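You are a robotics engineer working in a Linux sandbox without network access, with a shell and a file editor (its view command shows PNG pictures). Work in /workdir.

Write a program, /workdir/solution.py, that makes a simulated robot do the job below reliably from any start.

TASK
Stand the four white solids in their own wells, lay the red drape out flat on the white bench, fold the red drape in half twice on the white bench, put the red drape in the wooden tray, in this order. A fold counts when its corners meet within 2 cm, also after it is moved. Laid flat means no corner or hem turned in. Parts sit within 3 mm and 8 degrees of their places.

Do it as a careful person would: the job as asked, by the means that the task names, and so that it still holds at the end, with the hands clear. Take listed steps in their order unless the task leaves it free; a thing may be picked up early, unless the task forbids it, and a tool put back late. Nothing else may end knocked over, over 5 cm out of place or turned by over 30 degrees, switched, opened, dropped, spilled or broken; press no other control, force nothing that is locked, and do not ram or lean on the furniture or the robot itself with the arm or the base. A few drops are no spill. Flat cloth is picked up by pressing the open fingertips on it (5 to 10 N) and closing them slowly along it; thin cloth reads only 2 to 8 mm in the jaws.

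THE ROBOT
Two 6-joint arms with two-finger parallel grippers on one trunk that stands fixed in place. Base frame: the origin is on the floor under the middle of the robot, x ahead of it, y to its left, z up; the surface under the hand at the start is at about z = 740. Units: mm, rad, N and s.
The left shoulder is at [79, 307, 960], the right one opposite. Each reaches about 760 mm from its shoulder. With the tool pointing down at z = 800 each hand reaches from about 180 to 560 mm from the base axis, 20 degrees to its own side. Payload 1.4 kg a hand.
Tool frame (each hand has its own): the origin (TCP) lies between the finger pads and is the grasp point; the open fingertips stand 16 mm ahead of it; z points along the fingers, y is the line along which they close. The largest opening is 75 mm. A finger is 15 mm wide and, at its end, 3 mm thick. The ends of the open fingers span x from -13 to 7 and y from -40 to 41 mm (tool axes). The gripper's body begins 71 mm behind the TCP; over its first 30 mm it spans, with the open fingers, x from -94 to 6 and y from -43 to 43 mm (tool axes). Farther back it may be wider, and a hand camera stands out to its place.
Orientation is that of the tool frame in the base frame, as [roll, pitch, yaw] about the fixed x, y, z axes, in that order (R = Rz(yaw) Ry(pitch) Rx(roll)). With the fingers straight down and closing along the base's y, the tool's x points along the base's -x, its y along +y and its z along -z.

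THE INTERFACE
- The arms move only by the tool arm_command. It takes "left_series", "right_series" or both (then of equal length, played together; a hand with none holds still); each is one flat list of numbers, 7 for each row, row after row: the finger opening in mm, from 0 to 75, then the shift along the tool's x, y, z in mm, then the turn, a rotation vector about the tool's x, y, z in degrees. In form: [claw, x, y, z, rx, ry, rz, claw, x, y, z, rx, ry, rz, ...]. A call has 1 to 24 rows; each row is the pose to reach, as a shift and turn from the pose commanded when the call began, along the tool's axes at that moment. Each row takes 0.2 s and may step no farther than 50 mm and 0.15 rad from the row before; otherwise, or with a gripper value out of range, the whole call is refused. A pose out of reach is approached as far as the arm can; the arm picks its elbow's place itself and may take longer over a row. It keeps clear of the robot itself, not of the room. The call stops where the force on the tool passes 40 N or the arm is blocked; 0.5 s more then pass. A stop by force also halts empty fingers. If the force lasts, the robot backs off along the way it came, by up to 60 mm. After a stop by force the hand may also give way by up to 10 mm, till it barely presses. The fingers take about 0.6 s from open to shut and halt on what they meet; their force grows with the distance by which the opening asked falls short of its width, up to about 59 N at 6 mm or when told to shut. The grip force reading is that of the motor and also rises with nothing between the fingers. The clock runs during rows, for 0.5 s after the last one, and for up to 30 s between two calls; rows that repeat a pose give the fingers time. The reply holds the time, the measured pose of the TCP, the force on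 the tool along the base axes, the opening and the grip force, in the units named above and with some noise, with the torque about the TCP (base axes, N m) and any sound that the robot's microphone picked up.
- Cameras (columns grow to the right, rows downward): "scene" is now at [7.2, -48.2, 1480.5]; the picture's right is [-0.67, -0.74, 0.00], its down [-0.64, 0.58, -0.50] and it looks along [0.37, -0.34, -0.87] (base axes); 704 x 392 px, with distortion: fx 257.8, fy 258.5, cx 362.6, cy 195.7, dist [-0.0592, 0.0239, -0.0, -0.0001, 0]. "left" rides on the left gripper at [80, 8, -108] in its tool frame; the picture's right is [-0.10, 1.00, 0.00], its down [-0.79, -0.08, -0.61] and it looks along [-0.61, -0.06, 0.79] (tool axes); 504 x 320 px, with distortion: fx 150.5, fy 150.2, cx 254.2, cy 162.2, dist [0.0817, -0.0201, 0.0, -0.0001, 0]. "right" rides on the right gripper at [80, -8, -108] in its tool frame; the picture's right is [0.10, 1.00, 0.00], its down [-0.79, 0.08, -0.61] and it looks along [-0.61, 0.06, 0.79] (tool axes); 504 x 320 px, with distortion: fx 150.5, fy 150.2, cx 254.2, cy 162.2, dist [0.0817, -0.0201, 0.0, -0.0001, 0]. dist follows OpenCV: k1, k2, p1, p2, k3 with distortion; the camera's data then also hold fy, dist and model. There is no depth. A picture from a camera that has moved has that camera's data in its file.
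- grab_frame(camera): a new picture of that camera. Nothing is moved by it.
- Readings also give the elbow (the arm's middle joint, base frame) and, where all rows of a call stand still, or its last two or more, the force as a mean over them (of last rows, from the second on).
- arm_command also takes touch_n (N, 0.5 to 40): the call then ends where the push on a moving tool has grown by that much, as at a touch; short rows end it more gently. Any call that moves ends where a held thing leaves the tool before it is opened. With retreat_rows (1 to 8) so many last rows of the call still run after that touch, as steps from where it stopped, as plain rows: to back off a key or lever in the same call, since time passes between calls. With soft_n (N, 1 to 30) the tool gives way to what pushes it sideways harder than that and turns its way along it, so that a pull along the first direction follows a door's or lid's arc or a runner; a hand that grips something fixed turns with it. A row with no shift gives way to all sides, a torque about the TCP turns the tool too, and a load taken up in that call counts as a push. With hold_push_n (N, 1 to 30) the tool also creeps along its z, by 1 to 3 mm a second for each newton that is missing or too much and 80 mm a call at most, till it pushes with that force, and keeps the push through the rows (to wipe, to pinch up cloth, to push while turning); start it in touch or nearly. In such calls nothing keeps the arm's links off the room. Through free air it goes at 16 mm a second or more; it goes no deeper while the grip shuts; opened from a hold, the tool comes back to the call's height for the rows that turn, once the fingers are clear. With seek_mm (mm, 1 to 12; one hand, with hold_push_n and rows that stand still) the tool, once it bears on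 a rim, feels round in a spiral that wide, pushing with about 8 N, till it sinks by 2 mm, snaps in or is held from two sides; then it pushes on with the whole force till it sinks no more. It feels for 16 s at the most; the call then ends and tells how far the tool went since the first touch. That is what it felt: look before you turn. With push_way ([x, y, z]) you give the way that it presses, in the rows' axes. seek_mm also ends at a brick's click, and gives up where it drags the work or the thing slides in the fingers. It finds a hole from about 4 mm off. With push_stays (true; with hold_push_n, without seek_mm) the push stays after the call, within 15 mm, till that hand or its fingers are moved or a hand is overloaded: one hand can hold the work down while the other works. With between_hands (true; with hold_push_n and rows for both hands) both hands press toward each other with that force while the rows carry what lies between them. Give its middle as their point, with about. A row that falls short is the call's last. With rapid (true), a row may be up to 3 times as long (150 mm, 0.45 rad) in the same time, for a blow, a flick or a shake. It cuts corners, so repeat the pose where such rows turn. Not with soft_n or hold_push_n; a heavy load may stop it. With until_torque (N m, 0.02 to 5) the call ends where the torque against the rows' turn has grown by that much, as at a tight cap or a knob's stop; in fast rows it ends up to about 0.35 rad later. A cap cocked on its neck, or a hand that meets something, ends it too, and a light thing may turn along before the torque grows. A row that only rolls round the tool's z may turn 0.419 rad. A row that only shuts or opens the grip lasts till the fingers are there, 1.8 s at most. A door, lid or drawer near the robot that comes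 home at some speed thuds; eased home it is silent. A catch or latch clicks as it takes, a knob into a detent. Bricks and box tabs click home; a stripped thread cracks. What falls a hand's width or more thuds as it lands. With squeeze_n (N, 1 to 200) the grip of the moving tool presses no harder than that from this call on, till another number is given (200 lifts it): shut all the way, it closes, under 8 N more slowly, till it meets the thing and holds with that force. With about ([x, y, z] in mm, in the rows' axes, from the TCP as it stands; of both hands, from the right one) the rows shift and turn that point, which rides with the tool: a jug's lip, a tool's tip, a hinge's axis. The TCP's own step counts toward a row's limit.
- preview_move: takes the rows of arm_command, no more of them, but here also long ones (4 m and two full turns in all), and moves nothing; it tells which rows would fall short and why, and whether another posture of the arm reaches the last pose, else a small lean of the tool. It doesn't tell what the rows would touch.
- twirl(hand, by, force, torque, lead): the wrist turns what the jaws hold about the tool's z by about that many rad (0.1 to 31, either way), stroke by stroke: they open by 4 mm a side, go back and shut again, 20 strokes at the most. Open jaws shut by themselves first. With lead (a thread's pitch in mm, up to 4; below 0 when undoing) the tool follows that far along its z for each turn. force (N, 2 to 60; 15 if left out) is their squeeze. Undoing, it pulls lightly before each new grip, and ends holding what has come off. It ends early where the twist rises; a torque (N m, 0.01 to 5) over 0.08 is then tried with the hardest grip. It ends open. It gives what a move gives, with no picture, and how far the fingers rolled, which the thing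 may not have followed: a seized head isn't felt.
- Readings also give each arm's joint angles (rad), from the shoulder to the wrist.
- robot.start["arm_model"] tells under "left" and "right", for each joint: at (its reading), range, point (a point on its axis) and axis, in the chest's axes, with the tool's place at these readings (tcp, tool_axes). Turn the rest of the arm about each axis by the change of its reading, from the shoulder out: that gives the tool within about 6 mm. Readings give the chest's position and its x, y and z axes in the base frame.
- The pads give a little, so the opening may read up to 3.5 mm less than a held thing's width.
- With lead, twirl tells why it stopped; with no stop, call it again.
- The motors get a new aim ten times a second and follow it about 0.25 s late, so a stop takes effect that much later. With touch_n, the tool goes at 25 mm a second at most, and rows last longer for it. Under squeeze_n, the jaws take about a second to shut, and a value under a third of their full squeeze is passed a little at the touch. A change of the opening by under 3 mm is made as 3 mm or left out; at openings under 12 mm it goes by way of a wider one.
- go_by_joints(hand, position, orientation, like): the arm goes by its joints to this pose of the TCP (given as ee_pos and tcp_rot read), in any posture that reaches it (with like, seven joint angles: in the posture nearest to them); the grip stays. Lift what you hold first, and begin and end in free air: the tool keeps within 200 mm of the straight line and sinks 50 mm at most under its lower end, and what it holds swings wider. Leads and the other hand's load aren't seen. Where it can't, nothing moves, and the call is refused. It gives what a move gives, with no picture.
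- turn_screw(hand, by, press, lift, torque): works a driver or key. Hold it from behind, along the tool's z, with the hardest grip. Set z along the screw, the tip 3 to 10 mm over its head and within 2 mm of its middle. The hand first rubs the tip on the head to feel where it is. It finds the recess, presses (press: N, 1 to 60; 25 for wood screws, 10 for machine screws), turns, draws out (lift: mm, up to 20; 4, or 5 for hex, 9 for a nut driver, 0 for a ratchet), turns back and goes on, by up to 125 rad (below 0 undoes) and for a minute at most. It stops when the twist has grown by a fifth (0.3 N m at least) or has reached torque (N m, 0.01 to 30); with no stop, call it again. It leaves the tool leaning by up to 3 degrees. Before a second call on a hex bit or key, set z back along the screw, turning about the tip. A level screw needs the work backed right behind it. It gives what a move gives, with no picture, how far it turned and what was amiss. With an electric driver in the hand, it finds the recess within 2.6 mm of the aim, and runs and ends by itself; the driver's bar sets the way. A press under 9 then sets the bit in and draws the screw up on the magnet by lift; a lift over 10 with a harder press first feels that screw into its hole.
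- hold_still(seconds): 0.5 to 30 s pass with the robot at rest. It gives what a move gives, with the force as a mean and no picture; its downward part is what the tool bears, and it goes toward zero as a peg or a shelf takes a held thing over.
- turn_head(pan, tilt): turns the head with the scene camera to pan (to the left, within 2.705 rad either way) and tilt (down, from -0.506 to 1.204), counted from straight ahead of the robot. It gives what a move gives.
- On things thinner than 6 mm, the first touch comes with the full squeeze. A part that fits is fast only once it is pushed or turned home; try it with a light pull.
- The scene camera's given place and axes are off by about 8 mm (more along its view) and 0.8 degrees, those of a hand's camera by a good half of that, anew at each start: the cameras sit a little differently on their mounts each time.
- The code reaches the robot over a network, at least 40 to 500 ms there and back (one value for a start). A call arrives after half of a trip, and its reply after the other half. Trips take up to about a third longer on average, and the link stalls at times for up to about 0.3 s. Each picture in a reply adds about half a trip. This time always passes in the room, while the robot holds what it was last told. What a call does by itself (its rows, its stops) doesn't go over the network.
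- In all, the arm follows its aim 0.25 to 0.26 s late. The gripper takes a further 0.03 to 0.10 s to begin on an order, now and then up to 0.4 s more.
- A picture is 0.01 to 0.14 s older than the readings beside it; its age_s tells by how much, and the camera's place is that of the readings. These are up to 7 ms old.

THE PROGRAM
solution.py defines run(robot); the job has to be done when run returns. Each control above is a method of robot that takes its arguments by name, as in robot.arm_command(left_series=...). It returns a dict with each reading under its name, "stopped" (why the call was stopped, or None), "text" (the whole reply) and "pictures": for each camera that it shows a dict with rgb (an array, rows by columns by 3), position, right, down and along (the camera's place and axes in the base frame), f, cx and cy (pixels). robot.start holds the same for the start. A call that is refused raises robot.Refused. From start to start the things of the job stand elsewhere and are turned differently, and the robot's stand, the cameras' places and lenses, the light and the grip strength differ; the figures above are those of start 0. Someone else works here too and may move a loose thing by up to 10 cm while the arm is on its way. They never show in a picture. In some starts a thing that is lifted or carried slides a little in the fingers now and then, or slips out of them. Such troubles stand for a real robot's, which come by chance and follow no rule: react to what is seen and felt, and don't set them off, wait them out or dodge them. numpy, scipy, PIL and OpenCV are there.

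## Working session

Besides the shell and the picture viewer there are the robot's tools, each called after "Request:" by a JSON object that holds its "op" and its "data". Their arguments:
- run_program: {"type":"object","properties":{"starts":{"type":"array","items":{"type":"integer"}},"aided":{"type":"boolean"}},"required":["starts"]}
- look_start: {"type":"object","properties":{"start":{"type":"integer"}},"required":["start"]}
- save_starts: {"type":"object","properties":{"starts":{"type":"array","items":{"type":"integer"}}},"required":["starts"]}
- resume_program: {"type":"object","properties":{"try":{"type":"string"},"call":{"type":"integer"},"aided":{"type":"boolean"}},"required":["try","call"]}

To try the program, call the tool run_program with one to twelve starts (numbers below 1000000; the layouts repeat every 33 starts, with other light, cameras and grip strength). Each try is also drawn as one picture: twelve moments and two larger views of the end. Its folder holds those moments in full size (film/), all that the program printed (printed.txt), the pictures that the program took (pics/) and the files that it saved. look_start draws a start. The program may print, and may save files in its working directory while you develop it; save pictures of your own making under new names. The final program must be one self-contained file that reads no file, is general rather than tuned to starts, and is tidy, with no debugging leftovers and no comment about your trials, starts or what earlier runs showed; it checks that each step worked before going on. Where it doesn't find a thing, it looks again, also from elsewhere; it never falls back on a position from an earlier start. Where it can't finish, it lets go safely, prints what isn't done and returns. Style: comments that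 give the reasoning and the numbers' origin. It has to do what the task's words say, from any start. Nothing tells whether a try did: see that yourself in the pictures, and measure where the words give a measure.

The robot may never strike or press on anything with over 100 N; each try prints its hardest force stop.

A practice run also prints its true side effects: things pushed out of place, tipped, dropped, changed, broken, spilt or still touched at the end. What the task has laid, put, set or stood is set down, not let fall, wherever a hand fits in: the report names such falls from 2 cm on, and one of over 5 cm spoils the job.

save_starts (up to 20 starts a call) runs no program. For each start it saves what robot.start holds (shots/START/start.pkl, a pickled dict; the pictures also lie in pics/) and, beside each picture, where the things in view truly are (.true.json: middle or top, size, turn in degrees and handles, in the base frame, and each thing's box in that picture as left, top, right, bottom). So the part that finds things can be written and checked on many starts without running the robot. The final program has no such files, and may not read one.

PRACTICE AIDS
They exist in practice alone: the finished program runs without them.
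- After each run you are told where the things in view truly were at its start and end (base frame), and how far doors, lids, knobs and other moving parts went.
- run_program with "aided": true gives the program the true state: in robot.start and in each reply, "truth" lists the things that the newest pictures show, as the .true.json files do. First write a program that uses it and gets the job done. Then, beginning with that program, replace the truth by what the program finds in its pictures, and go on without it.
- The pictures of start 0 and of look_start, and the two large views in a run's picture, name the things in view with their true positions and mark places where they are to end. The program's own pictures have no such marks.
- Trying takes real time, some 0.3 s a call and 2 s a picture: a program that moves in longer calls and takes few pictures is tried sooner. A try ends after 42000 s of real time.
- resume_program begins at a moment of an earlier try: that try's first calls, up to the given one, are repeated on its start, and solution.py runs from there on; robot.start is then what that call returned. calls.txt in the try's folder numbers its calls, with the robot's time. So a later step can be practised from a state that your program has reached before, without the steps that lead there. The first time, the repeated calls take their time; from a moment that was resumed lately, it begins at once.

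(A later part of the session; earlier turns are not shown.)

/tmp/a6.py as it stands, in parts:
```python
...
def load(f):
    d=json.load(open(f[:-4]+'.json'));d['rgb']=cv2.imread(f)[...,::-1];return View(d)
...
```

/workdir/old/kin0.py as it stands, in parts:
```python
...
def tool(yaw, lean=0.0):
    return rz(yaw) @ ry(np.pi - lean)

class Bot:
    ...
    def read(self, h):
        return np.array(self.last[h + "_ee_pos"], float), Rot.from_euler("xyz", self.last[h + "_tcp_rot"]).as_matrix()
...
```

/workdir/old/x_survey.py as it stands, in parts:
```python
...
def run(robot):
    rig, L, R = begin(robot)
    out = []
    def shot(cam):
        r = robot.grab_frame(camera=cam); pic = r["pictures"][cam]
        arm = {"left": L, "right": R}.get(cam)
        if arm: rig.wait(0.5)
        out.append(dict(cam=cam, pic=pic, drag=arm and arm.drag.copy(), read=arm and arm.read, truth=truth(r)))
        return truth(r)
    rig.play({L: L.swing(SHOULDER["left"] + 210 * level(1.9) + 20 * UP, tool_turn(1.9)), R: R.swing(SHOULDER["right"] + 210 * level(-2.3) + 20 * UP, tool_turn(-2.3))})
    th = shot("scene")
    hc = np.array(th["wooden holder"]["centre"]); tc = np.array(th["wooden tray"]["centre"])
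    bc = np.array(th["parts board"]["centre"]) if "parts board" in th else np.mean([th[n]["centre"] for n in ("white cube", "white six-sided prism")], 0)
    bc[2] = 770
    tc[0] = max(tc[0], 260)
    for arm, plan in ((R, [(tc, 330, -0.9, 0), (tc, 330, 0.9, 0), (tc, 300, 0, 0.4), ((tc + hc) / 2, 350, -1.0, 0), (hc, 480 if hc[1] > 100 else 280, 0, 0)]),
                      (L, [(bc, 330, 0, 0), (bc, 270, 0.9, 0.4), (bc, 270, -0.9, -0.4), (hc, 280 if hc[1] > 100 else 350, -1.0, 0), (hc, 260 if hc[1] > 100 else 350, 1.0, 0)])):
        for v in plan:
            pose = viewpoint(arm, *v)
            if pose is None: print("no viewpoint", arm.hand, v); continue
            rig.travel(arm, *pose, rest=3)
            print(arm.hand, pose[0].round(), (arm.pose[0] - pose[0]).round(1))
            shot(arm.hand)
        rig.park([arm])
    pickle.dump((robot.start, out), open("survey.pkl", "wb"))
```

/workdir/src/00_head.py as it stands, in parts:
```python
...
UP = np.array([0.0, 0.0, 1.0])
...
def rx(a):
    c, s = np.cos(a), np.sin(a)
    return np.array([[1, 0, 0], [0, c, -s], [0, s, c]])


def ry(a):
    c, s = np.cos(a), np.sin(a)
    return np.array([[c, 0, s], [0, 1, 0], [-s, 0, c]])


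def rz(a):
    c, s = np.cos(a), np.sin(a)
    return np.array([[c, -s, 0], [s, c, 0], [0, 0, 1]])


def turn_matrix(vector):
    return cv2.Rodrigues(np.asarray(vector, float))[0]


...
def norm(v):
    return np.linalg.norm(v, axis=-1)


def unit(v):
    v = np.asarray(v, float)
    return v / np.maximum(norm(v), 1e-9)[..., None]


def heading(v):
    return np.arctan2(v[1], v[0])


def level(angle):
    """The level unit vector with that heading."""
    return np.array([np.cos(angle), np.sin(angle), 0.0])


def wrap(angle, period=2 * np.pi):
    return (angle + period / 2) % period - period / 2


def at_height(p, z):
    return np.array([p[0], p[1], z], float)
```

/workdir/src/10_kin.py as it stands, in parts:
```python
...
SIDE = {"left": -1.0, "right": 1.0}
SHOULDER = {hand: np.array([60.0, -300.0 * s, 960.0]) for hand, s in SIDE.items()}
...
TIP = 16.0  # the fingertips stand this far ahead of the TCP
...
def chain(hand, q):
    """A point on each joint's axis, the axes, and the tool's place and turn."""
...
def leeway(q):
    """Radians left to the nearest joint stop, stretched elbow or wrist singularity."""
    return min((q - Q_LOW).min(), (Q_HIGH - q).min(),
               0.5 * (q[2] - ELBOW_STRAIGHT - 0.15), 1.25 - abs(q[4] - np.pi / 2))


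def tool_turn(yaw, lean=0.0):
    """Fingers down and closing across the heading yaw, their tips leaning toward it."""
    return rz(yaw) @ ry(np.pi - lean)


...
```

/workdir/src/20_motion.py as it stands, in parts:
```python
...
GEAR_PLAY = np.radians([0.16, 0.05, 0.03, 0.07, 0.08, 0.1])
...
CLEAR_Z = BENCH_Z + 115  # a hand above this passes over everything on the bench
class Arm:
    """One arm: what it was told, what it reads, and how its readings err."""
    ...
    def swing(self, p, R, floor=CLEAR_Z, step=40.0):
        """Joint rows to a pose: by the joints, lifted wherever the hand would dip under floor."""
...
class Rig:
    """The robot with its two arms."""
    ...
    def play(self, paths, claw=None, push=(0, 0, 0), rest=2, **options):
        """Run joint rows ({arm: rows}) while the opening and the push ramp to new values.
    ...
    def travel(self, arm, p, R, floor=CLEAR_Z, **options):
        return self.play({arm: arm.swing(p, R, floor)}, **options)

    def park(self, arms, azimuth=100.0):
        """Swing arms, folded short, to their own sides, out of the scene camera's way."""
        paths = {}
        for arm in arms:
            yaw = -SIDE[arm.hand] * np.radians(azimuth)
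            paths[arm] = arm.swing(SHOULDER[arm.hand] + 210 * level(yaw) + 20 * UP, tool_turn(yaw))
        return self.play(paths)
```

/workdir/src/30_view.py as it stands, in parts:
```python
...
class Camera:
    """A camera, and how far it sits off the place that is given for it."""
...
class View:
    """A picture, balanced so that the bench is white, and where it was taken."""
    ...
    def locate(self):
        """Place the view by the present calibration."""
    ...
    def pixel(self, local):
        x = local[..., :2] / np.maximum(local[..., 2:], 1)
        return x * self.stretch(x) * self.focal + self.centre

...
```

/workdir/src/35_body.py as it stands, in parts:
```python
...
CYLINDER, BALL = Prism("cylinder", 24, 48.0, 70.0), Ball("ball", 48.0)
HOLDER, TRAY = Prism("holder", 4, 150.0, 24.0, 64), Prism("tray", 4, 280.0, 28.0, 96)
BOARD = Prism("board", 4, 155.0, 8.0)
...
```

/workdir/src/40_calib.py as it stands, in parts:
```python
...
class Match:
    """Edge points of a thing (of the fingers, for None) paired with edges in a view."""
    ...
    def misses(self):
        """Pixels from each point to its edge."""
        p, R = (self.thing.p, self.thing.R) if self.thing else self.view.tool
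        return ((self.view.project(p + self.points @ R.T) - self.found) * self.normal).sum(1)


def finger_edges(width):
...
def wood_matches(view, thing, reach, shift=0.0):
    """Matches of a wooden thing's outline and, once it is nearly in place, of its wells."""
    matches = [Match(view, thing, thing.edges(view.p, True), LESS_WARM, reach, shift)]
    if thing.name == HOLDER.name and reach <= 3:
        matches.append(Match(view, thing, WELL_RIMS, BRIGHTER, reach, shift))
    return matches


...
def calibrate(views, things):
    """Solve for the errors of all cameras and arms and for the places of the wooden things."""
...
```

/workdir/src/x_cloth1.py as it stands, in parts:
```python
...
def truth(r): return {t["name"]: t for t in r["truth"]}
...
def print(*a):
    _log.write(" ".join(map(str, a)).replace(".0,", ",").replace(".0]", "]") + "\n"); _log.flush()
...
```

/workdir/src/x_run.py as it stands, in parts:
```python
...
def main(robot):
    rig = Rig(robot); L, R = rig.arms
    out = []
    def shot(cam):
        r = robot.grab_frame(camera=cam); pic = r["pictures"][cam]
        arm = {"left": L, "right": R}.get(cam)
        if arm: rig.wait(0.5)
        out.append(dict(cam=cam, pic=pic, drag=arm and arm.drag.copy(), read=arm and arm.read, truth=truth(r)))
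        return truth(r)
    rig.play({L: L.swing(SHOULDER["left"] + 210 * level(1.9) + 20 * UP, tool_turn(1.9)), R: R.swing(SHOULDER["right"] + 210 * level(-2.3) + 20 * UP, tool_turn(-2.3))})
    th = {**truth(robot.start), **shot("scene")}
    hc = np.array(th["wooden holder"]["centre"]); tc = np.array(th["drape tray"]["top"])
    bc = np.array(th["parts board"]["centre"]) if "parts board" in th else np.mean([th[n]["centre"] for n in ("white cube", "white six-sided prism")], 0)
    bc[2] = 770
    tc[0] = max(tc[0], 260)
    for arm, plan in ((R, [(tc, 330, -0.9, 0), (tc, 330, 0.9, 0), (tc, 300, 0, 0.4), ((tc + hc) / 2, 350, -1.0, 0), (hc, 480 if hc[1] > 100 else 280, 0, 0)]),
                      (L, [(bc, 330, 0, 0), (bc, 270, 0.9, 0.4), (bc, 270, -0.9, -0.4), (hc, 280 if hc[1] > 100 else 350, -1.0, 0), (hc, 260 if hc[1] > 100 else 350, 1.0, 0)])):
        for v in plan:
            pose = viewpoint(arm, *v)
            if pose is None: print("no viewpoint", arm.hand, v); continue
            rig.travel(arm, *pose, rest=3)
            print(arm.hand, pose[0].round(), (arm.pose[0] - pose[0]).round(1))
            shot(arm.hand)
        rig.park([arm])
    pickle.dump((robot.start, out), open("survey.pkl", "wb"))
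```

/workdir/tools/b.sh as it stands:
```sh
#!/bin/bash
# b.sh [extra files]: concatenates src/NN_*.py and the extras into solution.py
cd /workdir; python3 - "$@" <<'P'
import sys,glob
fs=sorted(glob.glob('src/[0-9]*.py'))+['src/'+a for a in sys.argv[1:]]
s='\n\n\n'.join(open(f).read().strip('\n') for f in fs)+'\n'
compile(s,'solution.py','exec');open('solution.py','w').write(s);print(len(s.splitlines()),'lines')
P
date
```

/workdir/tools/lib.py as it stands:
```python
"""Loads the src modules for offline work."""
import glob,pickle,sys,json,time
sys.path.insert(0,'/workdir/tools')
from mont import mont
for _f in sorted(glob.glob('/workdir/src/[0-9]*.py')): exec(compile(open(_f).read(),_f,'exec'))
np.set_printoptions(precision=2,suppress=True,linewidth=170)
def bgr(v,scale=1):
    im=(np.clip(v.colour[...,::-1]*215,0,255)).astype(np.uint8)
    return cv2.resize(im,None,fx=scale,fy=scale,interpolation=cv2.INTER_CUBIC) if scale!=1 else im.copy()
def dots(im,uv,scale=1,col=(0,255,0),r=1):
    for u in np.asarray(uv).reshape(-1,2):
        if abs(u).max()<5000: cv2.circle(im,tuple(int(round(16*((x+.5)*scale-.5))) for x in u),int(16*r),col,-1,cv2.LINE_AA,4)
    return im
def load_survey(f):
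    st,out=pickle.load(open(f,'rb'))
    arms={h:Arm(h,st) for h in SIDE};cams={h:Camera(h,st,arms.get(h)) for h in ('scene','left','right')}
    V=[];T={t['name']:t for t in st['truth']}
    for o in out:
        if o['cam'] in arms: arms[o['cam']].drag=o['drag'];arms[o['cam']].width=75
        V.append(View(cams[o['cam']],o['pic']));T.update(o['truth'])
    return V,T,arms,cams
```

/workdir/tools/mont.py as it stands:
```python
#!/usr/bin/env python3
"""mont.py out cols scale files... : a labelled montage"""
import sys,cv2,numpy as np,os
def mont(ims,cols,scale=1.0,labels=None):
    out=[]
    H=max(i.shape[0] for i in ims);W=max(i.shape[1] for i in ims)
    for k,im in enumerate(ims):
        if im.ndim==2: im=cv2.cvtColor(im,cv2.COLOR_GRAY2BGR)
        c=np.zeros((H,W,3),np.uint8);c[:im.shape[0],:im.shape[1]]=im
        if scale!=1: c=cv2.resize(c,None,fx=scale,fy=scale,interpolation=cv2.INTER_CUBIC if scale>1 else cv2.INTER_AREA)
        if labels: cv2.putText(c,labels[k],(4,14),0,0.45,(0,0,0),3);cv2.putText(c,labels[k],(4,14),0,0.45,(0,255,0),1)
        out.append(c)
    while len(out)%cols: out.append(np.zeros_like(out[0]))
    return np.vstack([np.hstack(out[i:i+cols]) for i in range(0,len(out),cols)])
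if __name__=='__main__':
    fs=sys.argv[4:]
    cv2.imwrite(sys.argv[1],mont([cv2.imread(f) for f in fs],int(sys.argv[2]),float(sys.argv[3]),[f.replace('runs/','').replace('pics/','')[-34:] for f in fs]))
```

```bash
cd /workdir && cat > /tmp/c3.py <<'E'
exec(open('/workdir/tools/lib.py').read())
OUT=pickle.load(open('/tmp/cal.pkl','rb'))
def tau(hand,q):
    P,A,p,R=chain(hand,q)
    M=[(1.3,(P[1]+P[2])/2,1),(.9,(P[2]+P[3])/2,2),(.46,(P[3]+P[4])/2,3),(.37,P[4],4),(.7,P[4]+R@[10,0,85],5)]
    return np.array([sum(np.cross(c-P[j],[0,0,-9.81*m])@A[j] for m,c,k in M if k>=j)/1000 for j in range(6)])
EX=dict(flex=np.radians([0,.2,.3,1,1,0]),tray=np.array([.03,5]),holder=np.array([.02,2]),focal=np.array([.02]*3),base=np.array([4.]*6),pp=np.array([3.]*6))
def fit(V,T,H,Y,use,pin=True):
    cams=list({v.camera.name:v.camera for v in V}.values())
    M=[Match(v,None,finger_edges(75),BRIGHTER,3) for v in V if v.camera.arm]
    for v in V:
        for th in (H,Y):
            if not v.camera.arm or norm(th.p-v.p)<520: M+=wood_matches(v,th,2)
        v.f0=v.focal;v.c0=v.centre
        if v.camera.arm: v.q0=v.q;v.tau=tau(v.camera.name,v.q)
    M=[m for m in M if len(m.points)>=15]
    for m in M: m.p0=m.points
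    w=np.concatenate([np.full(len(m.points),min(1,(12/len(m.points))**.5)) for m in M])
    U=[(c,'error',HAND_CAMERA_SPREAD if c.arm else SCENE_CAMERA_SPREAD) for c in cams]+[(c.arm,'offset',OFFSET_SPREAD) for c in cams if c.arm]
    def res(x):
        for (o,n,s),v in zip(U,x[6:36].reshape(-1,6)): setattr(o,n,v*s)
        E={k:v*0 for k,v in EX.items()};i=36
        for k in use: E[k]=x[i:i+len(EX[k])]*EX[k];i+=len(EX[k])
        res.E=E;res.d=x[:6].reshape(2,3)*([.3,.3,.3] if pin else [30,30,10])
        for th,n,d in zip((H,Y),('wooden holder','wooden tray'),res.d): th.p=np.array(T[n]['centre'])+[d[0],d[1],0];th.R=rz(np.radians(T[n]['yaw']+d[2]))
        for v in V:
            k=cams.index(v.camera);v.focal=v.f0.astype(float)*(1+E['focal'][k]);v.centre=v.c0+E['pp'][2*k:2*k+2]
            if v.camera.arm: v.q=v.q0+E['flex']*v.tau
            v.locate()
            if v.camera.arm: b=E['base'][3*k-3:3*k];v.p=v.p+b;v.tool=(v.tool[0]+b,v.tool[1])
        for m in M:
            if m.thing: e=E[m.thing.name];m.points=m.p0*[1+e[0],1+e[0],1]+np.outer(m.p0[:,2]>0,e[1]*UP)
        r=np.concatenate([m.misses() for m in M])/.4
        return np.r_[w*np.sign(r)*np.sqrt(2*np.log1p(r*r/2)),x]
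    x=np.concatenate([np.zeros(6)]+[getattr(o,n)/s for o,n,s in U]+[EX[k]*0 for k in use])
    p=pin;pin=False
    x[:6]=np.concatenate([np.r_[(th.p-T[n]['centre'])[:2]/30,np.degrees(wrap(th.yaw-np.radians(T[n]['yaw'])))/10] for th,n in((H,'wooden holder'),(Y,'wooden tray'))])
    if p:
        for k in (3,10,30,100): r=least_squares(lambda x:np.r_[res(x),x[:6]*k],x,method='lm',ftol=1e-3);x=r.x
    else: r=least_squares(res,x,method='lm',ftol=1e-5)
    res(r.x);return r.cost,res.E,res.d,cams
for use in sys.argv[2:]:
    use=[u for u in use.split(',') if u];print(use)
    OUT=pickle.load(open('/tmp/cal.pkl','rb'))
    for f,(V,T,H,Y) in OUT.items():
        Y.R=rz(np.radians(T['wooden tray']['yaw'])+wrap(Y.yaw-np.radians(T['wooden tray']['yaw']),np.pi/2))
        c,E,d,cams=fit(V,T,H,Y,use,sys.argv[1]=='pin')
        print(f[14:16],'%.0f'%c,*[E[k]*(57.3 if k=='flex' else [100,1] if k in('tray','holder') else 100 if k=='focal' else 1) for k in use],d.ravel().round(1),*[np.degrees(c.arm.offset[:3]).round(1) for c in cams[1:]])
E
export OMP_NUM_THREADS=1 OPENBLAS_NUM_THREADS=1; (python3 /tmp/c3.py pin , flex,tray,holder > /tmp/o1 &  python3 /tmp/c3.py pin flex,tray,holder,focal > /tmp/o2; wait); cat /tmp/o1 /tmp/o2
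```

```text
[]
12 291 [ 0.7 -0.2  0.   0.2  0.4  0.2] [ 0.3  0.2 -0.9] [-0.3 -0.2 -0.2]
24 284 [ 0.8 -0.1 -0.   0.1  0.3  0. ] [ 0.9  0.1 -0.3] [ 1.  -1.   0.8]
30 283 [-0.3 -0.  -0.1 -0.3 -0.7 -0.1] [-0.9 -0.2  0. ] [ 1.  -0.9  1.6]
1/ 211 [ 0.4  0.5  0.   0.2 -0.3 -0.1] [-0.5  2.  -2.8] [ 0.7  1.3 -2.8]
11 299 [ 0.5  0.4  0.1  0.2 -0.2 -0.1] [ 0.6  0.4 -0.4] [ 0.2  1.  -2.6]
17 177 [-0.1  0.6 -0.3 -0.1 -0.1 -0.1] [ 0.1  2.3 -3.5] [ 1.9  0.7 -0.9]
18 275 [ 0.5  0.5 -0.  -0.6 -0.5  0. ] [-1.2  3.2 -3.7] [-0.2  0.3 -1.5]
2/ 164 [-0.1  0.3 -0.2  0.2  0.1 -0. ] [ 0.1  0.1 -0.6] [ 1.9  1.3 -0.5]
27 153 [-0.   0.2 -0.1 -0.3 -0.1 -0.1] [-0.4  0.6 -1.6] [ 1.6  2.  -2.2]
32 205 [ 0.7  0.2  0.2 -0.6 -0.4  0.2] [-1.   2.8 -3.8] [-0.5  0.9 -2.2]
9/ 172 [ 0.2  0.6 -0.1 -0.2 -0.3  0.1] [-0.1  1.3 -2.3] [ 1.2  0.  -0.3]
['flex', 'tray', 'holder']
12 195 [0.   0.02 0.21 0.3  0.46 0.  ] [ 0.16 -3.73] [-2.5  -3.26] [ 0.3 -0.2  0.1  0.4  0.4  0.2] [ 0.6 -0.9 -0.1] [-0.3 -0.1  0.1]
24 157 [ 0.   -0.    0.07  0.72  1.3   0.  ] [ 0.05 -3.85] [-2.04 -2.92] [ 0.3 -0.1 -0.2  0.4  0.3  0.1] [ 1.  -0.8  1.1] [ 1.1  0.2 -0.1]
30 184 [ 0.   -0.04  0.52 -0.75  3.48  0.  ] [-2.12 -7.79] [ 0.59 -3.33] [-0.4  0.  -0.  -0.1 -0.6 -0.2] [-1.  -0.9  0.4] [ 0.6 -1.4  0.6]
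1/ 127 [ 0.    0.14  0.05 -0.    2.55  0.  ] [-0.07 -5.1 ] [-1.44 -3.08] [ 0.2  0.2  0.1  0.1 -0.3 -0.2] [-0.6 -0.6 -0.3] [ 0.4 -0.8 -0.9]
11 198 [0.   0.14 0.17 0.2  3.06 0.  ] [-4.64 11.1 ] [-2.69 -2.21] [ 0.5 -0.1  0.3  0.3  0.4 -0.1] [ 0.5 -2.8  1. ] [ 0.1 -0.3 -2.2]
17 127 [ 0.   -0.01  0.18  0.83  0.61  0.  ] [-0.02 -7.54] [ 0.25 -3.2 ] [-0.3  0.3 -0.3 -0.1  0.  -0.1] [0.1 0.2 0. ] [ 1.8  0.5 -0.5]
18 126 [0.   0.07 0.19 0.67 1.9  0.  ] [-0.15 -9.91] [-0.82 -3.34] [ 0.1  0.1 -0.1 -0.1 -0.  -0.1] [-0.7  0.4 -0.7] [-0.3 -1.1 -0.3]
2/ 127 [ 0.    0.02 -0.06  0.3   1.77  0.  ] [-0.17 -4.44] [ 0.84 -3.7 ] [-0.3  0.2 -0.3 -0.  -0.  -0. ] [ 0.2  0.2 -0. ] [1.8 1.  0.2]
27 124 [ 0.    0.06 -0.15  0.67 -1.02  0.  ] [ 0.17 -5.97] [ 0.81 -3.45] [-0.2  0.2 -0.2 -0.2 -0.2  0. ] [-0.6  0.7 -0.8] [ 1.4  1.  -0.3]
32 113 [ 0.    0.07 -0.05  1.37  2.04  0.  ] [-0.99 -1.07] [-1.15 -2.46] [ 0.3 -0.1  0.1 -0.3 -0.2  0.1] [-1.  -0.2  0.1] [-0.4 -0.1 -0.6]
9/ 112 [ 0.   -0.01 -0.05  0.69  1.21  0.  ] [-2.01  0.82] [-0.54 -2.99] [-0.   0.2 -0.2 -0.1  0.1  0.2] [-0.3  0.7  0.1] [ 1.2  0.9 -0.4]
['flex', 'tray', 'holder', 'focal']
12 188 [ 0.   -0.01  0.21  0.38  0.63  0.  ] [ 0.12 -3.62] [-2.51 -3.39] [-0.34 -2.    0.91] [ 0.2 -0.2  0.1  0.4  0.3  0.1] [ 0.6 -0.6  0.3] [-0.3  0.3  0. ]
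24 150 [ 0.   -0.04  0.12  0.69  1.42  0.  ] [-0.38 -1.38] [-1.98 -3.1 ] [ 0.34 -2.39  0.18] [ 0.4 -0.1 -0.1  0.4  0.3  0.1] [ 1.  -0.5  1.2] [ 1.1  0.5 -0.2]
30 180 [ 0.   -0.04  0.46 -0.81  3.64  0.  ] [-2.41 -4.64] [ 0.84 -3.25] [ 0.53 -1.28 -1.51] [-0.4  0.1 -0.  -0.1 -0.6 -0.2] [-0.9 -0.8  0.5] [ 0.6 -1.3  0.5]
1/ 125 [ 0.    0.14  0.1  -0.11  2.75  0.  ] [ 0.06 -5.47] [-1.31 -3.02] [ 0.71 -0.22 -1.01] [ 0.2  0.2  0.1  0.1 -0.3 -0.2] [-0.6 -0.7 -0.5] [ 0.4 -1.  -0.9]
11 191 [0.   0.14 0.18 0.19 3.22 0.  ] [-4.54 10.52] [-2.58 -2.41] [ 1.6   0.52 -2.2 ] [ 0.6 -0.1  0.3  0.3  0.4 -0.1] [ 0.5 -2.7  0.9] [ 0.3 -0.4 -1.9]
17 126 [ 0.   -0.01  0.14  0.75  0.74  0.  ] [ 0.11 -7.71] [-0.   -3.16] [ 0.38 -0.57  1.02] [-0.3  0.3 -0.3 -0.1  0.  -0.1] [0.1 0.2 0.1] [ 1.7  0.6 -0.7]
18 125 [0.   0.06 0.2  0.74 1.79 0.  ] [ -0.07 -10.58] [-0.8  -3.44] [-0.29  0.9  -0.23] [ 0.1  0.1 -0.1 -0.1 -0.1 -0.1] [-0.6  0.4 -0.8] [-0.3 -1.  -0.2]
2/ 126 [ 0.    0.03 -0.1   0.38  1.78  0.  ] [-0.16 -4.89] [ 0.48 -3.65] [-0.19 -0.09  0.9 ] [-0.3  0.2 -0.3 -0.  -0.  -0. ] [0.2 0.3 0.1] [1.8 1.1 0.1]
27 121 [ 0.    0.06 -0.13  0.84 -1.09  0.  ] [-0.33 -4.37] [ 0.57 -3.56] [-0.43  1.69  0.57] [-0.1  0.2 -0.2 -0.2 -0.1 -0. ] [-0.6  0.5 -0.9] [ 1.4  0.9 -0.2]
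32 110 [ 0.    0.07 -0.08  1.51  2.13  0.  ] [-1.05 -1.46] [-1.09 -2.59] [-0.07  1.71 -0.55] [ 0.3 -0.   0.1 -0.2 -0.2  0.1] [-1.  -0.2  0.1] [-0.3 -0.1 -0.5]
9/ 109 [ 0.   -0.01 -0.05  0.49  1.24  0.  ] [-1.9   0.11] [-0.67 -2.9 ] [-1.02 -1.12  0.64] [-0.1  0.1 -0.1 -0.1  0.1  0.2] [-0.3  0.8  0. ] [ 1.1  0.8 -0.5]
```

```bash
cd /workdir && sed -i 's/Prism("holder", 4, 150.0, 24.0, 64), Prism("tray", 4, 280.0, 28.0, 96)/Prism("holder", 4, 150.0, 20.0, 64), Prism("tray", 4, 280.0, 23.0, 96)/' src/35_body.py && python3 /tmp/c1.py | grep -v '^ ' && python3 - <<'P'
s=open('/tmp/c3.py').read()
s=s.replace("th.p=np.array(T[n]['centre'])+[d[0],d[1],0]","th.p=at_height(np.array(T[n]['centre'])+[d[0],d[1],0],740+th.height/2)")
s=s.replace("EX=dict(","EX=dict(play=np.radians([.3]*3),gain=np.radians([1.]*6),drag=np.radians([.2]*6),")
s=s.replace("v.q=v.q0+E['flex']*v.tau","v.q=v.q0+E['flex']*v.tau+np.r_[0,0,0,E['play']]*np.tanh(v.tau/.08)+E['gain']*(v.q0-[0,.3,1.5,1.2,1.57,0])+E['drag']*v.drag")
s=s.replace("57.3 if k=='flex'","57.3 if k in('flex','play','gain','drag')")
s=s.replace("        c,E,d,cams=fit","        for v,o in zip(V,pickle.load(open(f,'rb'))[1]): v.drag=o['drag']\n        c,E,d,cams=fit")
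s=s.replace(",d.ravel().round(1),*[np.degrees(c.arm.offset[:3]).round(1) for c in cams[1:]])",",*([d.ravel().round(1)] if sys.argv[1]!='pin' else []))")
open('/tmp/c3.py','w').write(s)
P
export OMP_NUM_THREADS=1 OPENBLAS_NUM_THREADS=1; (python3 /tmp/c3.py pin tray,holder,play tray,holder,drag > /tmp/o1 &  python3 /tmp/c3.py pin tray,holder,gain tray,holder,base > /tmp/o2; wait); cat /tmp/o1 /tmp/o2
```

```text
start12/ 0.97 0.26 [ 5. -5.  2.] [ 12. -14.  -1.] -> [12.04  1.13  0.6 ] [8.03 0.44 0.83] t 0.8 1.3
start24/ 0.98 0.13 [-11.  -7.  -2.] [ -3. -10.   1.] -> [15.27  0.33  0.04] [ 9.76 -0.81 -0.15] t 0.8 1.2
start30/ 0.97 0.28 [16. -8.  1.] [  1. -18.   1.] -> [ -1.33 -11.05  -0.99] [-12.62  -9.31  -0.98] t 0.9 1.2
start1/s 0.96 0.90 [  8. -11.  -2.] [  4. -11.  -1.] -> [16.15  4.77 -0.43] [ 2.26 -2.71 -0.97] t 0.9 1.3
start11/ 1.00 1.00 [16.  7. -1.] [ 17. -11.   0.] -> [16.28 13.61  1.05] [17.1   7.13  0.14] t 0.9 1.3
start17/ 0.99 0.99 [18. -7.  2.] [ 17. -15.  -2.] -> [-7.92 15.82  0.3 ] [-3.94  6.01  0.32] t 0.9 1.3
start18/ 0.98 0.96 [-7.  3. -2.] [1. 6. 2.] -> [11.1  -1.54 -1.37] [-7.72 -7.34 -1.24] t 0.9 1.2
start2/s 0.97 0.77 [15. 11.  2.] [18.  7. -1.] -> [-11.3   14.35  -0.09] [-0.21  8.37  0.72] t 0.9 1.2
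start27/ 0.99 0.96 [-6. 13.  2.] [-1. 12.  2.] -> [-9.51  6.89 -0.7 ] [-11.37   2.74   0.21] t 0.8 1.2
start32/ 0.98 0.95 [-16.  -3.   0.] [-6.  2. -1.] -> [12.21 -6.09 -1.03] [-10.96  -6.87  -1.62] t 0.8 1.4
start9/s 0.96 0.93 [ 6. -3.  1.] [ 5.  3. -1.] -> [-2.95 13.73  1.06] [3.26 7.61 1.46] t 0.8 1.1
['tray', 'holder', 'play']
12 207 [ 1.04 -8.57] [-2.04  0.07] [0.39 0.06 0.34]
24 184 [ 2.4  -7.58] [-1.96  0.79] [0.49 0.24 0.02]
30 187 [-1.85 -0.02] [1.09 0.36] [-0.09  0.56 -0.37]
1/ 137 [-1.32 -1.19] [-1.28 -0.57] [0.34 0.27 0.28]
11 187 [-5.46 13.07] [-3.07  0.99] [0.5  0.33 0.02]
17 138 [ 0.16 -3.38] [0.28 0.14] [0.21 0.14 0.22]
18 135 [-0.6  -6.99] [-0.71 -0.09] [0.33 0.2  0.25]
2/ 128 [-0.33  0.44] [ 0.99 -0.42] [0.1  0.25 0.12]
27 128 [ 0.41 -3.3 ] [ 1.08 -0.15] [ 0.29 -0.14 -0.07]
32 117 [ 1.19 -9.37] [-1.37  0.84] [0.36 0.24 0.15]
9/ 118 [-1.74  5.09] [-0.83  0.88] [0.15 0.22 0.55]
['tray', 'holder', 'drag']
12 200 [0.45 1.35] [-2.7   0.28] [ 0.09  0.1   0.06 -0.14  0.13 -0.03]
24 169 [-2.22 11.34] [-2.48  1.41] [ 0.25  0.1  -0.08  0.13  0.22  0.28]
30 158 [-1.67 -1.88] [-0.68  0.61] [0.33 0.   0.29 0.28 0.21 0.18]
1/ 153 [ 0.24 -2.69] [-1.7   0.36] [ 0.09  0.2   0.04 -0.09 -0.13  0.04]
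11 225 [-3.62 10.31] [-2.91  1.46] [ 0.31  0.14 -0.04 -0.15  0.1   0.14]
17 117 [ 0.21 -5.66] [-0.36  0.56] [ 0.01  0.11 -0.23 -0.31 -0.2   0.18]
18 137 [ 0.13 -6.18] [-0.86 -0.  ] [ 0.1  -0.31 -0.08 -0.2  -0.12 -0.05]
2/ 129 [-0.31  2.45] [ 0.73 -0.5 ] [ 0.13  0.09 -0.06 -0.1  -0.03  0.13]
27 131 [ 2.06 -6.58] [1.37 0.44] [ 0.08  0.19 -0.16 -0.09 -0.19 -0.  ]
32 132 [  2.87 -12.39] [-1.65  0.88] [-0.    0.26  0.01 -0.   -0.24 -0.27]
9/ 116 [-0.86  2.  ] [-1.14  0.93] [ 0.11  0.12 -0.06 -0.01 -0.11  0.12]
['tray', 'holder', 'gain']
12 149 [ 0.51 -3.04] [-1.57  0.67] [ 1.4  -0.26 -1.36 -0.47  0.16  0.3 ]
24 142 [0.96 0.94] [-1.97  1.26] [ 0.57 -0.76 -1.35 -0.96 -0.56  0.3 ]
30 178 [-1.99 -0.66] [0.37 0.56] [-0.51  0.81  0.99  0.01 -2.1  -0.15]
1/ 122 [-0.74 -0.98] [-1.06  0.21] [ 0.47  0.49 -0.59  0.28 -1.32  0.1 ]
11 152 [-2.43  4.3 ] [-2.29  1.1 ] [ 0.94  0.21 -1.24  1.29 -1.28  0.27]
17 124 [-0.06 -2.3 ] [0.44 0.34] [-0.19 -0.92 -0.68 -1.59 -0.74  0.13]
18 127 [ 0.17 -7.28] [-0.31  0.06] [ 0.52  0.21 -0.48 -0.9  -0.55 -0.05]
2/ 119 [ 0.6  -4.78] [ 0.97 -0.19] [-0.45 -0.18 -0.22 -0.11 -1.84  0.18]
27 124 [-0.36  1.56] [1.03 0.04] [-0.44 -0.69 -1.21 -0.27  0.47 -0.31]
32 111 [ 1.2  -7.55] [-0.91  0.51] [ 0.14 -0.56 -1.07 -0.42 -0.42 -0.29]
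9/ 114 [-1.29  2.8 ] [-0.83  0.7 ] [ 0.01 -0.76 -0.53 -0.39 -0.89  0.2 ]
['tray', 'holder', 'base']
12 158 [-1.64  6.17] [-0.93  0.75] [-10.63  -0.84   9.56  -4.54   6.    -0.35]
24 140 [-1.38  7.43] [-0.97  1.02] [-10.01  -2.34   6.07  -8.54   4.03   0.52]
30 166 [-1.93  4.16] [-0.54  0.79] [ 7.52  4.57  2.43 -5.15  3.75 -2.08]
1/ 108 [-1.55  3.58] [-0.3  -0.08] [  4.09  -0.48  -1.42 -13.35  -8.2   -1.36]
11 126 [-1.99  4.07] [-0.25  0.54] [ -9.81  -5.93  -0.88 -18.68  -5.39  -9.61]
17 105 [-0.38 -2.17] [-0.18  0.63] [  5.12  -3.56  -4.85   6.69 -11.77  -1.52]
18 109 [-0.5  -3.57] [-0.28  0.06] [13.37 -0.39 -2.91 -7.57 -7.18 -1.14]
2/ 111 [-0.26  2.24] [-0.1   0.35] [ -3.19  -3.49  -0.55  10.5  -12.73   1.06]
27 115 [-0.42  5.84] [0.93 0.9 ] [10.18 -0.27 -0.29  7.46 -9.99 -0.45]
32 98 [-0.94  1.44] [0.34 0.03] [ 14.4   -0.73  -6.46 -10.15  -0.85  -6.25]
9/ 117 [-1.16 -0.62] [-0.43  1.05] [-1.9  -2.72 -8.59  1.6  -5.31 -4.19]
```

```bash
cd /workdir && cp src/x_run.py old/x_survey.py && cat > src/x_run.py <<'E'
import pickle
def run(robot):
    try: main(robot)
    except Exception:
        import traceback; print(traceback.format_exc())
def main(robot):
    rig = Rig(robot); L, R = rig.arms
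    out = []
    def shot(cam):
        r = robot.grab_frame(camera=cam); pic = r["pictures"][cam]
        arm = {"left": L, "right": R}.get(cam)
        out.append(dict(cam=cam, pic=pic, drag=arm and arm.drag.copy(), read=arm and arm.read, truth=truth(r)))
        return truth(r)
    rig.play({L: L.swing(SHOULDER["left"] + 210 * level(1.9) + 20 * UP, tool_turn(1.9)), R: R.swing(SHOULDER["right"] + 210 * level(-2.3) + 20 * UP, tool_turn(-2.3))})
    th = {**truth(robot.start), **shot("scene")}
    hc = np.array(th["wooden holder"]["centre"]); tc = np.array(th["drape tray"]["top"])
    rng = np.random.default_rng(1)
    for arm in (R, L):
        for target in (tc, hc):
            near = norm((target - SHOULDER[arm.hand])[:2]) < 520
            poses = []
            for _ in range(3000):
                az = heading(target - SHOULDER[arm.hand])
                M = rz(az) @ ry(-rng.uniform(-0.3, 0.7)) @ rx(rng.uniform(-0.5, 0.5)) @ rz(-az) @ tool_turn(az + rng.uniform(-1.7, 1.7))
                p = target - M @ (rng.uniform(*((220, 400) if target is hc else (330, 430))) * unit([-0.27, rng.uniform(-0.3, 0.3), 1]) + [80, 0, -108])
                if arm.leeway(p, M) > 0.08 and p[2] > CLEAR_Z + TIP: poses.append((p, M))
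                if len(poses) >= (22 if near else 12): break
            for pose in poses:
                rig.travel(arm, *pose, rest=3); shot(arm.hand)
        rig.park([arm])
    pickle.dump((robot.start, out), open("survey.pkl", "wb"))
E
tools/b.sh x_cloth1.py x_run.py
```

```text
830 lines
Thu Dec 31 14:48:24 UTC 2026
```

Request:
{"op": "run_program", "data": {"starts": [9,22,38,64], "aided": true}}

```text
start 9: the program ran to its end; ended at 306 s after 147 calls; force stops 0; side effects: none; picture: runs/014_start9/film.png
truly, at the start (base frame, mm): wooden holder middle [477.0, 417.0, 752.0], turned -177.0 degrees; white cube middle [301.0, 442.0, 770.0], turned -180.0 degrees; white cylinder middle [270.0, 332.0, 764.0], turned 174.0 degrees; white six-sided prism middle [282.0, 503.0, 779.0], turned -89.0 degrees; white ball middle [202.0, 502.0, 774.0], turned -89.0 degrees; red drape middle [388.0, 149.0, 761.0], its own corners [[428.0, 183.0, 741.0], [303.0, 241.0, 741.0], [376.0, 89.0, 741.0], [492.0, 74.0, 741.0]], 22% lying open; white bench top [496.0, 140.0, 740.0], turned 90.0 degrees; drape tray top [376.0, -105.0, 745.0], turned -85.0 degrees; wooden tray middle [376.0, -105.0, 754.0], turned -85.0 degrees; parts board middle [242.0, 460.0, 747.0], turned -89.0 degrees
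truly, at the end (base frame, mm): wooden holder middle [477.0, 417.0, 752.0], turned -177.0 degrees; white cube middle [301.0, 442.0, 770.0], turned -180.0 degrees; white cylinder middle [270.0, 332.0, 764.0], turned 174.0 degrees; white six-sided prism middle [282.0, 503.0, 779.0], turned -89.0 degrees; white ball middle [202.0, 502.0, 774.0], turned -89.0 degrees; red drape middle [388.0, 149.0, 761.0], its own corners [[428.0, 183.0, 741.0], [303.0, 241.0, 741.0], [376.0, 89.0, 741.0], [492.0, 74.0, 741.0]], 22% lying open; white bench top [496.0, 140.0, 740.0], turned 90.0 degrees; drape tray top [376.0, -105.0, 745.0], turned -85.0 degrees; parts board middle [242.0, 460.0, 747.0], turned -89.0 degrees

start 22: the program ran to its end; ended at 258 s after 144 calls; force stops 0; side effects: none; picture: runs/014_start22/film.png
truly, at the start (base frame, mm): wooden holder middle [509.0, 375.0, 752.0], turned 46.0 degrees; white cube middle [259.0, 423.0, 770.0], turned -74.0 degrees; white cylinder middle [346.0, 413.0, 783.0], turned -16.0 degrees; white six-sided prism middle [315.0, 492.0, 779.0], turned 1.0 degrees; white ball middle [216.0, 537.0, 772.0], turned 27.0 degrees; red drape middle [343.0, 108.0, 761.0], its own corners [[361.0, 133.0, 741.0], [255.0, 196.0, 741.0], [350.0, 43.0, 741.0], [438.0, 59.0, 741.0]], 20% lying open; white bench top [496.0, 140.0, 740.0], turned 90.0 degrees; drape tray top [378.0, -130.0, 745.0], turned -105.0 degrees; parts board middle [286.0, 475.0, 747.0], turned -74.0 degrees; wooden tray middle [378.0, -130.0, 754.0], turned -105.0 degrees
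truly, at the end (base frame, mm): wooden holder middle [509.0, 375.0, 752.0], turned 46.0 degrees; white cube middle [259.0, 423.0, 770.0], turned -74.0 degrees; white cylinder middle [346.0, 413.0, 783.0], turned -16.0 degrees; white six-sided prism middle [315.0, 492.0, 779.0], turned 1.0 degrees; white ball middle [216.0, 537.0, 772.0], turned 27.0 degrees; red drape middle [343.0, 108.0, 761.0], its own corners [[361.0, 133.0, 741.0], [255.0, 196.0, 741.0], [350.0, 43.0, 741.0], [438.0, 59.0, 741.0]], 20% lying open; white bench top [496.0, 140.0, 740.0], turned 90.0 degrees; drape tray top [378.0, -130.0, 745.0], turned -105.0 degrees; parts board middle [286.0, 475.0, 747.0], turned -74.0 degrees

start 38: the program ran to its end; ended at 302 s after 139 calls; force stops 0; side effects: none; picture: runs/014_start38/film.png
truly, at the start (base frame, mm): wooden holder middle [525.0, 409.0, 752.0], turned 157.0 degrees; white cube middle [226.0, 429.0, 770.0], turned -84.0 degrees; white cylinder middle [306.0, 437.0, 783.0], turned -84.0 degrees; white six-sided prism middle [318.0, 531.0, 779.0], turned -72.0 degrees; white ball middle [217.0, 512.0, 774.0], turned -84.0 degrees; red drape middle [380.0, 161.0, 762.0], its own corners [[400.0, 188.0, 740.0], [295.0, 250.0, 741.0], [379.0, 95.0, 741.0], [499.0, 101.0, 743.0]], 23% lying open; white bench top [496.0, 140.0, 740.0], turned 90.0 degrees; drape tray top [319.0, -105.0, 745.0], turned -96.0 degrees; parts board middle [261.0, 475.0, 747.0], turned -84.0 degrees; wooden tray middle [319.0, -105.0, 754.0], turned -96.0 degrees
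truly, at the end (base frame, mm): wooden holder middle [525.0, 409.0, 752.0], turned 157.0 degrees; white cube middle [226.0, 429.0, 770.0], turned -84.0 degrees; white cylinder middle [306.0, 437.0, 783.0], turned -84.0 degrees; white six-sided prism middle [318.0, 531.0, 779.0], turned -72.0 degrees; white ball middle [217.0, 512.0, 774.0], turned -84.0 degrees; red drape middle [380.0, 161.0, 762.0], its own corners [[400.0, 188.0, 740.0], [295.0, 250.0, 741.0], [379.0, 95.0, 741.0], [499.0, 101.0, 743.0]], 23% lying open; white bench top [496.0, 140.0, 740.0], turned 90.0 degrees; drape tray top [319.0, -105.0, 745.0], turned -96.0 degrees; parts board middle [261.0, 475.0, 747.0], turned -84.0 degrees

start 64: the program ran to its end; ended at 243 s after 127 calls; force stops 0; side effects: none; picture: runs/014_start64/film.png
truly, at the start (base frame, mm): wooden holder middle [516.0, 392.0, 752.0], turned 34.0 degrees; white cube middle [209.0, 425.0, 770.0], turned -90.0 degrees; white cylinder middle [288.0, 409.0, 783.0], turned -105.0 degrees; white six-sided prism middle [275.0, 517.0, 779.0], turned 13.0 degrees; white ball middle [208.0, 509.0, 774.0], turned -90.0 degrees; red drape middle [417.0, 179.0, 758.0], its own corners [[440.0, 211.0, 740.0], [346.0, 290.0, 741.0], [403.0, 123.0, 741.0], [544.0, 103.0, 742.0]], 26% lying open; white bench top [496.0, 140.0, 740.0], turned 90.0 degrees; drape tray top [397.0, -151.0, 745.0], turned -85.0 degrees; parts board middle [249.0, 467.0, 747.0], turned -90.0 degrees; wooden tray middle [397.0, -151.0, 754.0], turned -85.0 degrees
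truly, at the end (base frame, mm): wooden holder middle [516.0, 392.0, 752.0], turned 34.0 degrees; white cube middle [209.0, 425.0, 770.0], turned -90.0 degrees; white cylinder middle [288.0, 409.0, 783.0], turned -105.0 degrees; white six-sided prism middle [275.0, 517.0, 779.0], turned 13.0 degrees; white ball middle [208.0, 509.0, 774.0], turned -90.0 degrees; red drape middle [417.0, 179.0, 758.0], its own corners [[440.0, 211.0, 740.0], [346.0, 290.0, 741.0], [403.0, 123.0, 741.0], [544.0, 103.0, 742.0]], 26% lying open; white bench top [496.0, 140.0, 740.0], turned 90.0 degrees; drape tray top [397.0, -151.0, 745.0], turned -85.0 degrees; parts board middle [249.0, 467.0, 747.0], turned -90.0 degrees
```

```bash
cd /workdir && cat > /tmp/c4.py <<'E'
exec(open('/workdir/tools/lib.py').read())
OUT={}
for f in sorted(glob.glob('runs/014_*/survey.pkl')):
    V,T,arms,cams=load_survey(f)
    def true(s,n): return s.at(at_height(T[n]['centre'],740+s.height/2),rz(np.radians(T[n]['yaw'])))
    H,Y=true(HOLDER,'wooden holder'),true(TRAY,'wooden tray');H0,Y0=H.at(H.p),Y.at(Y.p)
    calibrate(V[::3],[H,Y])
    for h in SIDE:
        D=[]
        for v in V:
            if v.camera.name!=h: continue
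            for th,t0 in ((H,H0),(Y,Y0)):
                v.locate();p0,R0=v.p,v.R
                if norm(th.p-v.p)>480: continue
                x=np.zeros(6)
                def res(x):
                    v.p=p0+x[:3]*10;v.R=turn_matrix(x[3:]*.03)@R0
                    return np.concatenate([m.misses() for m in M]+[x*.3])
                for reach in (6,4,3,2,2):
                    M=wood_matches(v,th,reach);r=least_squares(res,x,loss='cauchy',f_scale=reach/5,max_nfev=6);x=r.x;res(x)
                n=len(r.fun)-6
                if n<(100 if th is H else 45) or np.median(abs(r.fun))>.3: continue
                D.append(dict(q=v.q+GEAR_PLAY*pickle.load(open(f,'rb'))[1][V.index(v)]['drag'],drag=pickle.load(open(f,'rb'))[1][V.index(v)]['drag'],k=int(th is Y),t0=(t0.p,t0.R),
                    P=np.vstack([m.points for m in M]),found=np.vstack([m.found for m in M]),normal=np.vstack([m.normal for m in M]),free=r.fun[:-6]))
        OUT[f[14:16]+h[0]]=D,cams[h].mount,cams[h].error,arms[h].offset;print(f,h,len(D),sum(d['k'] for d in D))
pickle.dump(OUT,open('/tmp/wide.pkl','wb'))
E
python3 /tmp/c4.py; cat > /tmp/c5.py <<'E'
exec(open('/workdir/tools/lib.py').read())
OUT=pickle.load(open('/tmp/wide.pkl','rb'))
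st=pickle.load(open('shots/1/start.pkl','rb'));v0=View(Camera('left',st,Arm('left',st)),st['pictures']['left'])
def tau(hand,q):
    P,A,p,R=chain(hand,q)
    M=[(1.3,(P[1]+P[2])/2,1),(.9,(P[2]+P[3])/2,2),(.46,(P[3]+P[4])/2,3),(.37,P[4],4),(.7,P[4]+R@[10,0,85],5)]
    return np.array([sum(np.cross(c-P[j],[0,0,-9.81*m])@A[j] for m,c,k in M if k>=j)/1000 for j in range(6)])
EX=dict(off=[1,1,1,3,3,3],mrot=[.4]*3,mpos=[.3,.3,.7],pin=[.3]*6,flex=[0,.2,.3,1,1,3],play=[0,0,.3,.3,.3,.3],drag=[.2]*6,gain=[1]*6,curv=[1]*6,base=[6]*3,tilt=[1,1],dz=[4,4],scale=[2,2],link=[2,2,2],sin1=[.5]*12,sin2=[.5]*12,sin3=[.5]*12)
for use in sys.argv[1:]:
    show=[u for u in use.split(',') if u];use=['off','mrot','mpos','pin']+[u.strip('-') for u in show if u!='off'];show=[u for u in show if u[0]!='-'];print(use[4:]);tot=0
    for key,(D,mount,err,off) in OUT.items():
        h='left' if key[-1]=='l' else 'right';qm=np.mean([d['q'] for d in D],0)
        for d in D: d['tau']=tau(h,d['q']);d['w']=(abs(d['free'])<.6)*(20/len(d['P']))**.5/.4
        def res(x):
            E={k:np.zeros(len(v)) for k,v in EX.items()};i=0
            for k in use: E[k]=x[i:i+len(EX[k])]*EX[k];i+=len(EX[k])
            res.E=E;o=[];Q=turn_matrix(np.radians(E['mrot']));mp=Q@(mount[0]+mount[1]@(err[:3]+E['mpos']));mR=Q@mount[1]@turn_matrix(err[3:]);B=turn_matrix(np.radians([*E['tilt'],0]))
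            for d in D:
                q=d['q'];dq=E['off']+E['flex']*d['tau']+E['play']*np.tanh(d['tau']/.08)-E['drag']*d['drag']+E['gain']*(q-qm)+E['curv']*(q-qm)**2
                for n in (1,2,3):
                    if f'sin{n}' in use: dq=dq+E[f'sin{n}'][:6]*np.sin(n*q)+E[f'sin{n}'][6:]*np.cos(n*q)
                J,_,p,R=chain(h,q+np.radians(dq));p=p+E['link'][0]*(J[2]-J[1])/264+E['link'][1]*(J[3]-J[2])/252+E['link'][2]*R[:,2]
                p=SHOULDER[h]+B@(p-SHOULDER[h])+E['base'];R=B@R;k=d['k'];e=E['pin'][3*k:3*k+3];s=1+E['scale'][k]/100
                W=d['t0'][0]+[e[0],e[1],E['dz'][k]]+(d['P']*[s,s,1])@(rz(np.radians(e[2]))@d['t0'][1]).T
                o.append(((v0.pixel((W-p-R@mp)@(R@mR))-d['found'])*d['normal']).sum(1)*d['w'])
            return np.concatenate(o+[x])
        x=np.zeros(sum(len(EX[k]) for k in use));x[:6]=np.degrees(off)/EX['off']
        for it in range(3):
            r=res(x);J=np.array([(res(x+1e-3*u)-r)*1e3 for u in np.eye(len(x))]);x=x-np.linalg.solve(J@J.T,J@r)
        c=(res(x)**2).sum()-sum(((d['free']*d['w'])**2).sum() for d in D);tot+=c/len(D)/8
        if show: print(' ',key,'%.1f'%(c/len(D)),*[res.E[k].round(2 if k in('drag','flex','play') else 1) for k in show])
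    print('  mean %.1f'%tot)
E
export OMP_NUM_THREADS=1 OPENBLAS_NUM_THREADS=1; (python3 /tmp/c5.py , ,-drag ,-drag,-dz,-scale ,-drag,-flex ,-drag,-play ,-drag,-gain > /tmp/o1 &  python3 /tmp/c5.py ,-drag,-base ,-drag,-tilt ,-drag,-link ,-drag,-sin1 ,-drag,-sin2 ,-drag,-sin3 > /tmp/o2; wait); cat /tmp/o1 /tmp/o2 | paste - -
```

```text
runs/014_start22/survey.pkl left 33 12
runs/014_start22/survey.pkl right 32 22
runs/014_start38/survey.pkl left 44 22
runs/014_start38/survey.pkl right 22 22
runs/014_start64/survey.pkl left 33 12
runs/014_start64/survey.pkl right 25 22
runs/014_start9/survey.pkl left 44 22
runs/014_start9/survey.pkl right 25 22
[]	  mean 92.3
['drag']	  mean 71.3
['drag', 'dz', 'scale']	  mean 56.4
['drag', 'flex']	  mean 53.2
['drag', 'play']	  mean 63.9
['drag', 'gain']	  mean 46.2
['drag', 'base']	  mean 42.8
['drag', 'tilt']	  mean 49.2
['drag', 'link']	  mean 58.0
['drag', 'sin1']	  mean 38.4
['drag', 'sin2']	  mean 40.0
['drag', 'sin3']	  mean 45.8
```

```bash
cd /workdir && export OMP_NUM_THREADS=1 OPENBLAS_NUM_THREADS=1; B=-drag,-dz,-scale; (python3 /tmp/c5.py ,$B,-flex ,$B,-base ,$B,-base,-tilt ,$B,-gain ,$B,-flex,-base,-tilt ,$B,-flex,-gain ,$B,-flex,-sin1  > /tmp/o1 &  python3 /tmp/c5.py ,$B,-flex,-play,-sin1,-sin2 ,$B,-flex,-play,-base,-tilt,-gain ,$B,-flex,-play,-base,-tilt,-gain,-sin2,-link ,$B,-flex,-play,-base,-tilt > /tmp/o2; wait); cat /tmp/o1 /tmp/o2 | paste - -; python3 /tmp/c5.py ,-drag,dz,scale,flex,-play,base,tilt,gain
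```

```text
['drag', 'dz', 'scale', 'flex']	  mean 41.6
['drag', 'dz', 'scale', 'base']	  mean 30.8
['drag', 'dz', 'scale', 'base', 'tilt']	  mean 23.1
['drag', 'dz', 'scale', 'gain']	  mean 32.1
['drag', 'dz', 'scale', 'flex', 'base', 'tilt']	  mean 17.8
['drag', 'dz', 'scale', 'flex', 'gain']	  mean 27.6
['drag', 'dz', 'scale', 'flex', 'sin1']	  mean 24.6
['drag', 'dz', 'scale', 'flex', 'play', 'sin1', 'sin2']	  mean 22.0
['drag', 'dz', 'scale', 'flex', 'play', 'base', 'tilt', 'gain']	  mean 15.6
['drag', 'dz', 'scale', 'flex', 'play', 'base', 'tilt', 'gain', 'sin2', 'link']	  mean 12.3
['drag', 'dz', 'scale', 'flex', 'play', 'base', 'tilt']	  mean 16.7
['drag', 'dz', 'scale', 'flex', 'play', 'base', 'tilt', 'gain']
  22l 15.3 [-0.7  2.2] [-1.1 -2. ] [ 0.   -0.06 -0.04  0.44 -0.7  -0.06] [11.5 -3.1 -3.3] [-0.2 -0.2] [ 0.1  0.1 -0.7 -0.5 -0.5 -0. ]
  22r 16.2 [-0.1  2.6] [-1.  -1.2] [ 0.    0.19 -0.41  0.68  0.41  2.13] [-3.9  1.4 -5.6] [ 0.1 -2. ] [ 0.3 -0.7  0.3  0.   0.1 -0. ]
  38l 14.8 [-0.3  2.5] [-1.1 -1.4] [ 0.   -0.07  0.09  0.48  0.54  0.32] [12.3  0.3 -4.9] [-0.1 -0.4] [-0.   0.7 -0.2  0.1  0.2 -0. ]
  38r 20.3 [0.  3.9] [ 0.  -1.9] [ 0.   -0.01 -0.34  0.01 -2.16  1.68] [ 7.  -0.2 -8.8] [ 0.5 -1.3] [-0.1 -0.9 -0.8 -1.3 -1.1 -0.1]
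  64l 21.6 [-0.9  2. ] [-1.1 -2. ] [ 0.   -0.18  0.    0.83  0.73 -1.23] [12.9 -2.2 -2.5] [ 0.2 -0.6] [-0.   0.5 -1.  -0.3  0.2 -0.1]
  64r 12.6 [2.8 1.7] [-0.7 -0.6] [ 0.    0.17 -0.3   0.4   0.58  0.72] [ -0.3   1.8 -10.2] [ 0.2 -1.8] [ 0.2 -0.8  0.1 -0.6  0.3 -0.1]
  9/l 14.0 [0.  2.3] [-1.  -1.5] [ 0.    0.05  0.1   0.21 -0.1   0.51] [ 6.4 -4.7 -5.3] [-0.2 -0.9] [ 0.1 -0.2 -0.2 -0.2 -0.1 -0. ]
  9/r 10.0 [0.1 2.4] [ 0.1 -0.4] [ 0.    0.15 -0.16  0.4   0.48  1.62] [-5.7  0.1 -5.7] [ 0.  -1.7] [ 0.2 -0.7  0.1 -0.4  0.2 -0. ]
  mean 15.6
```

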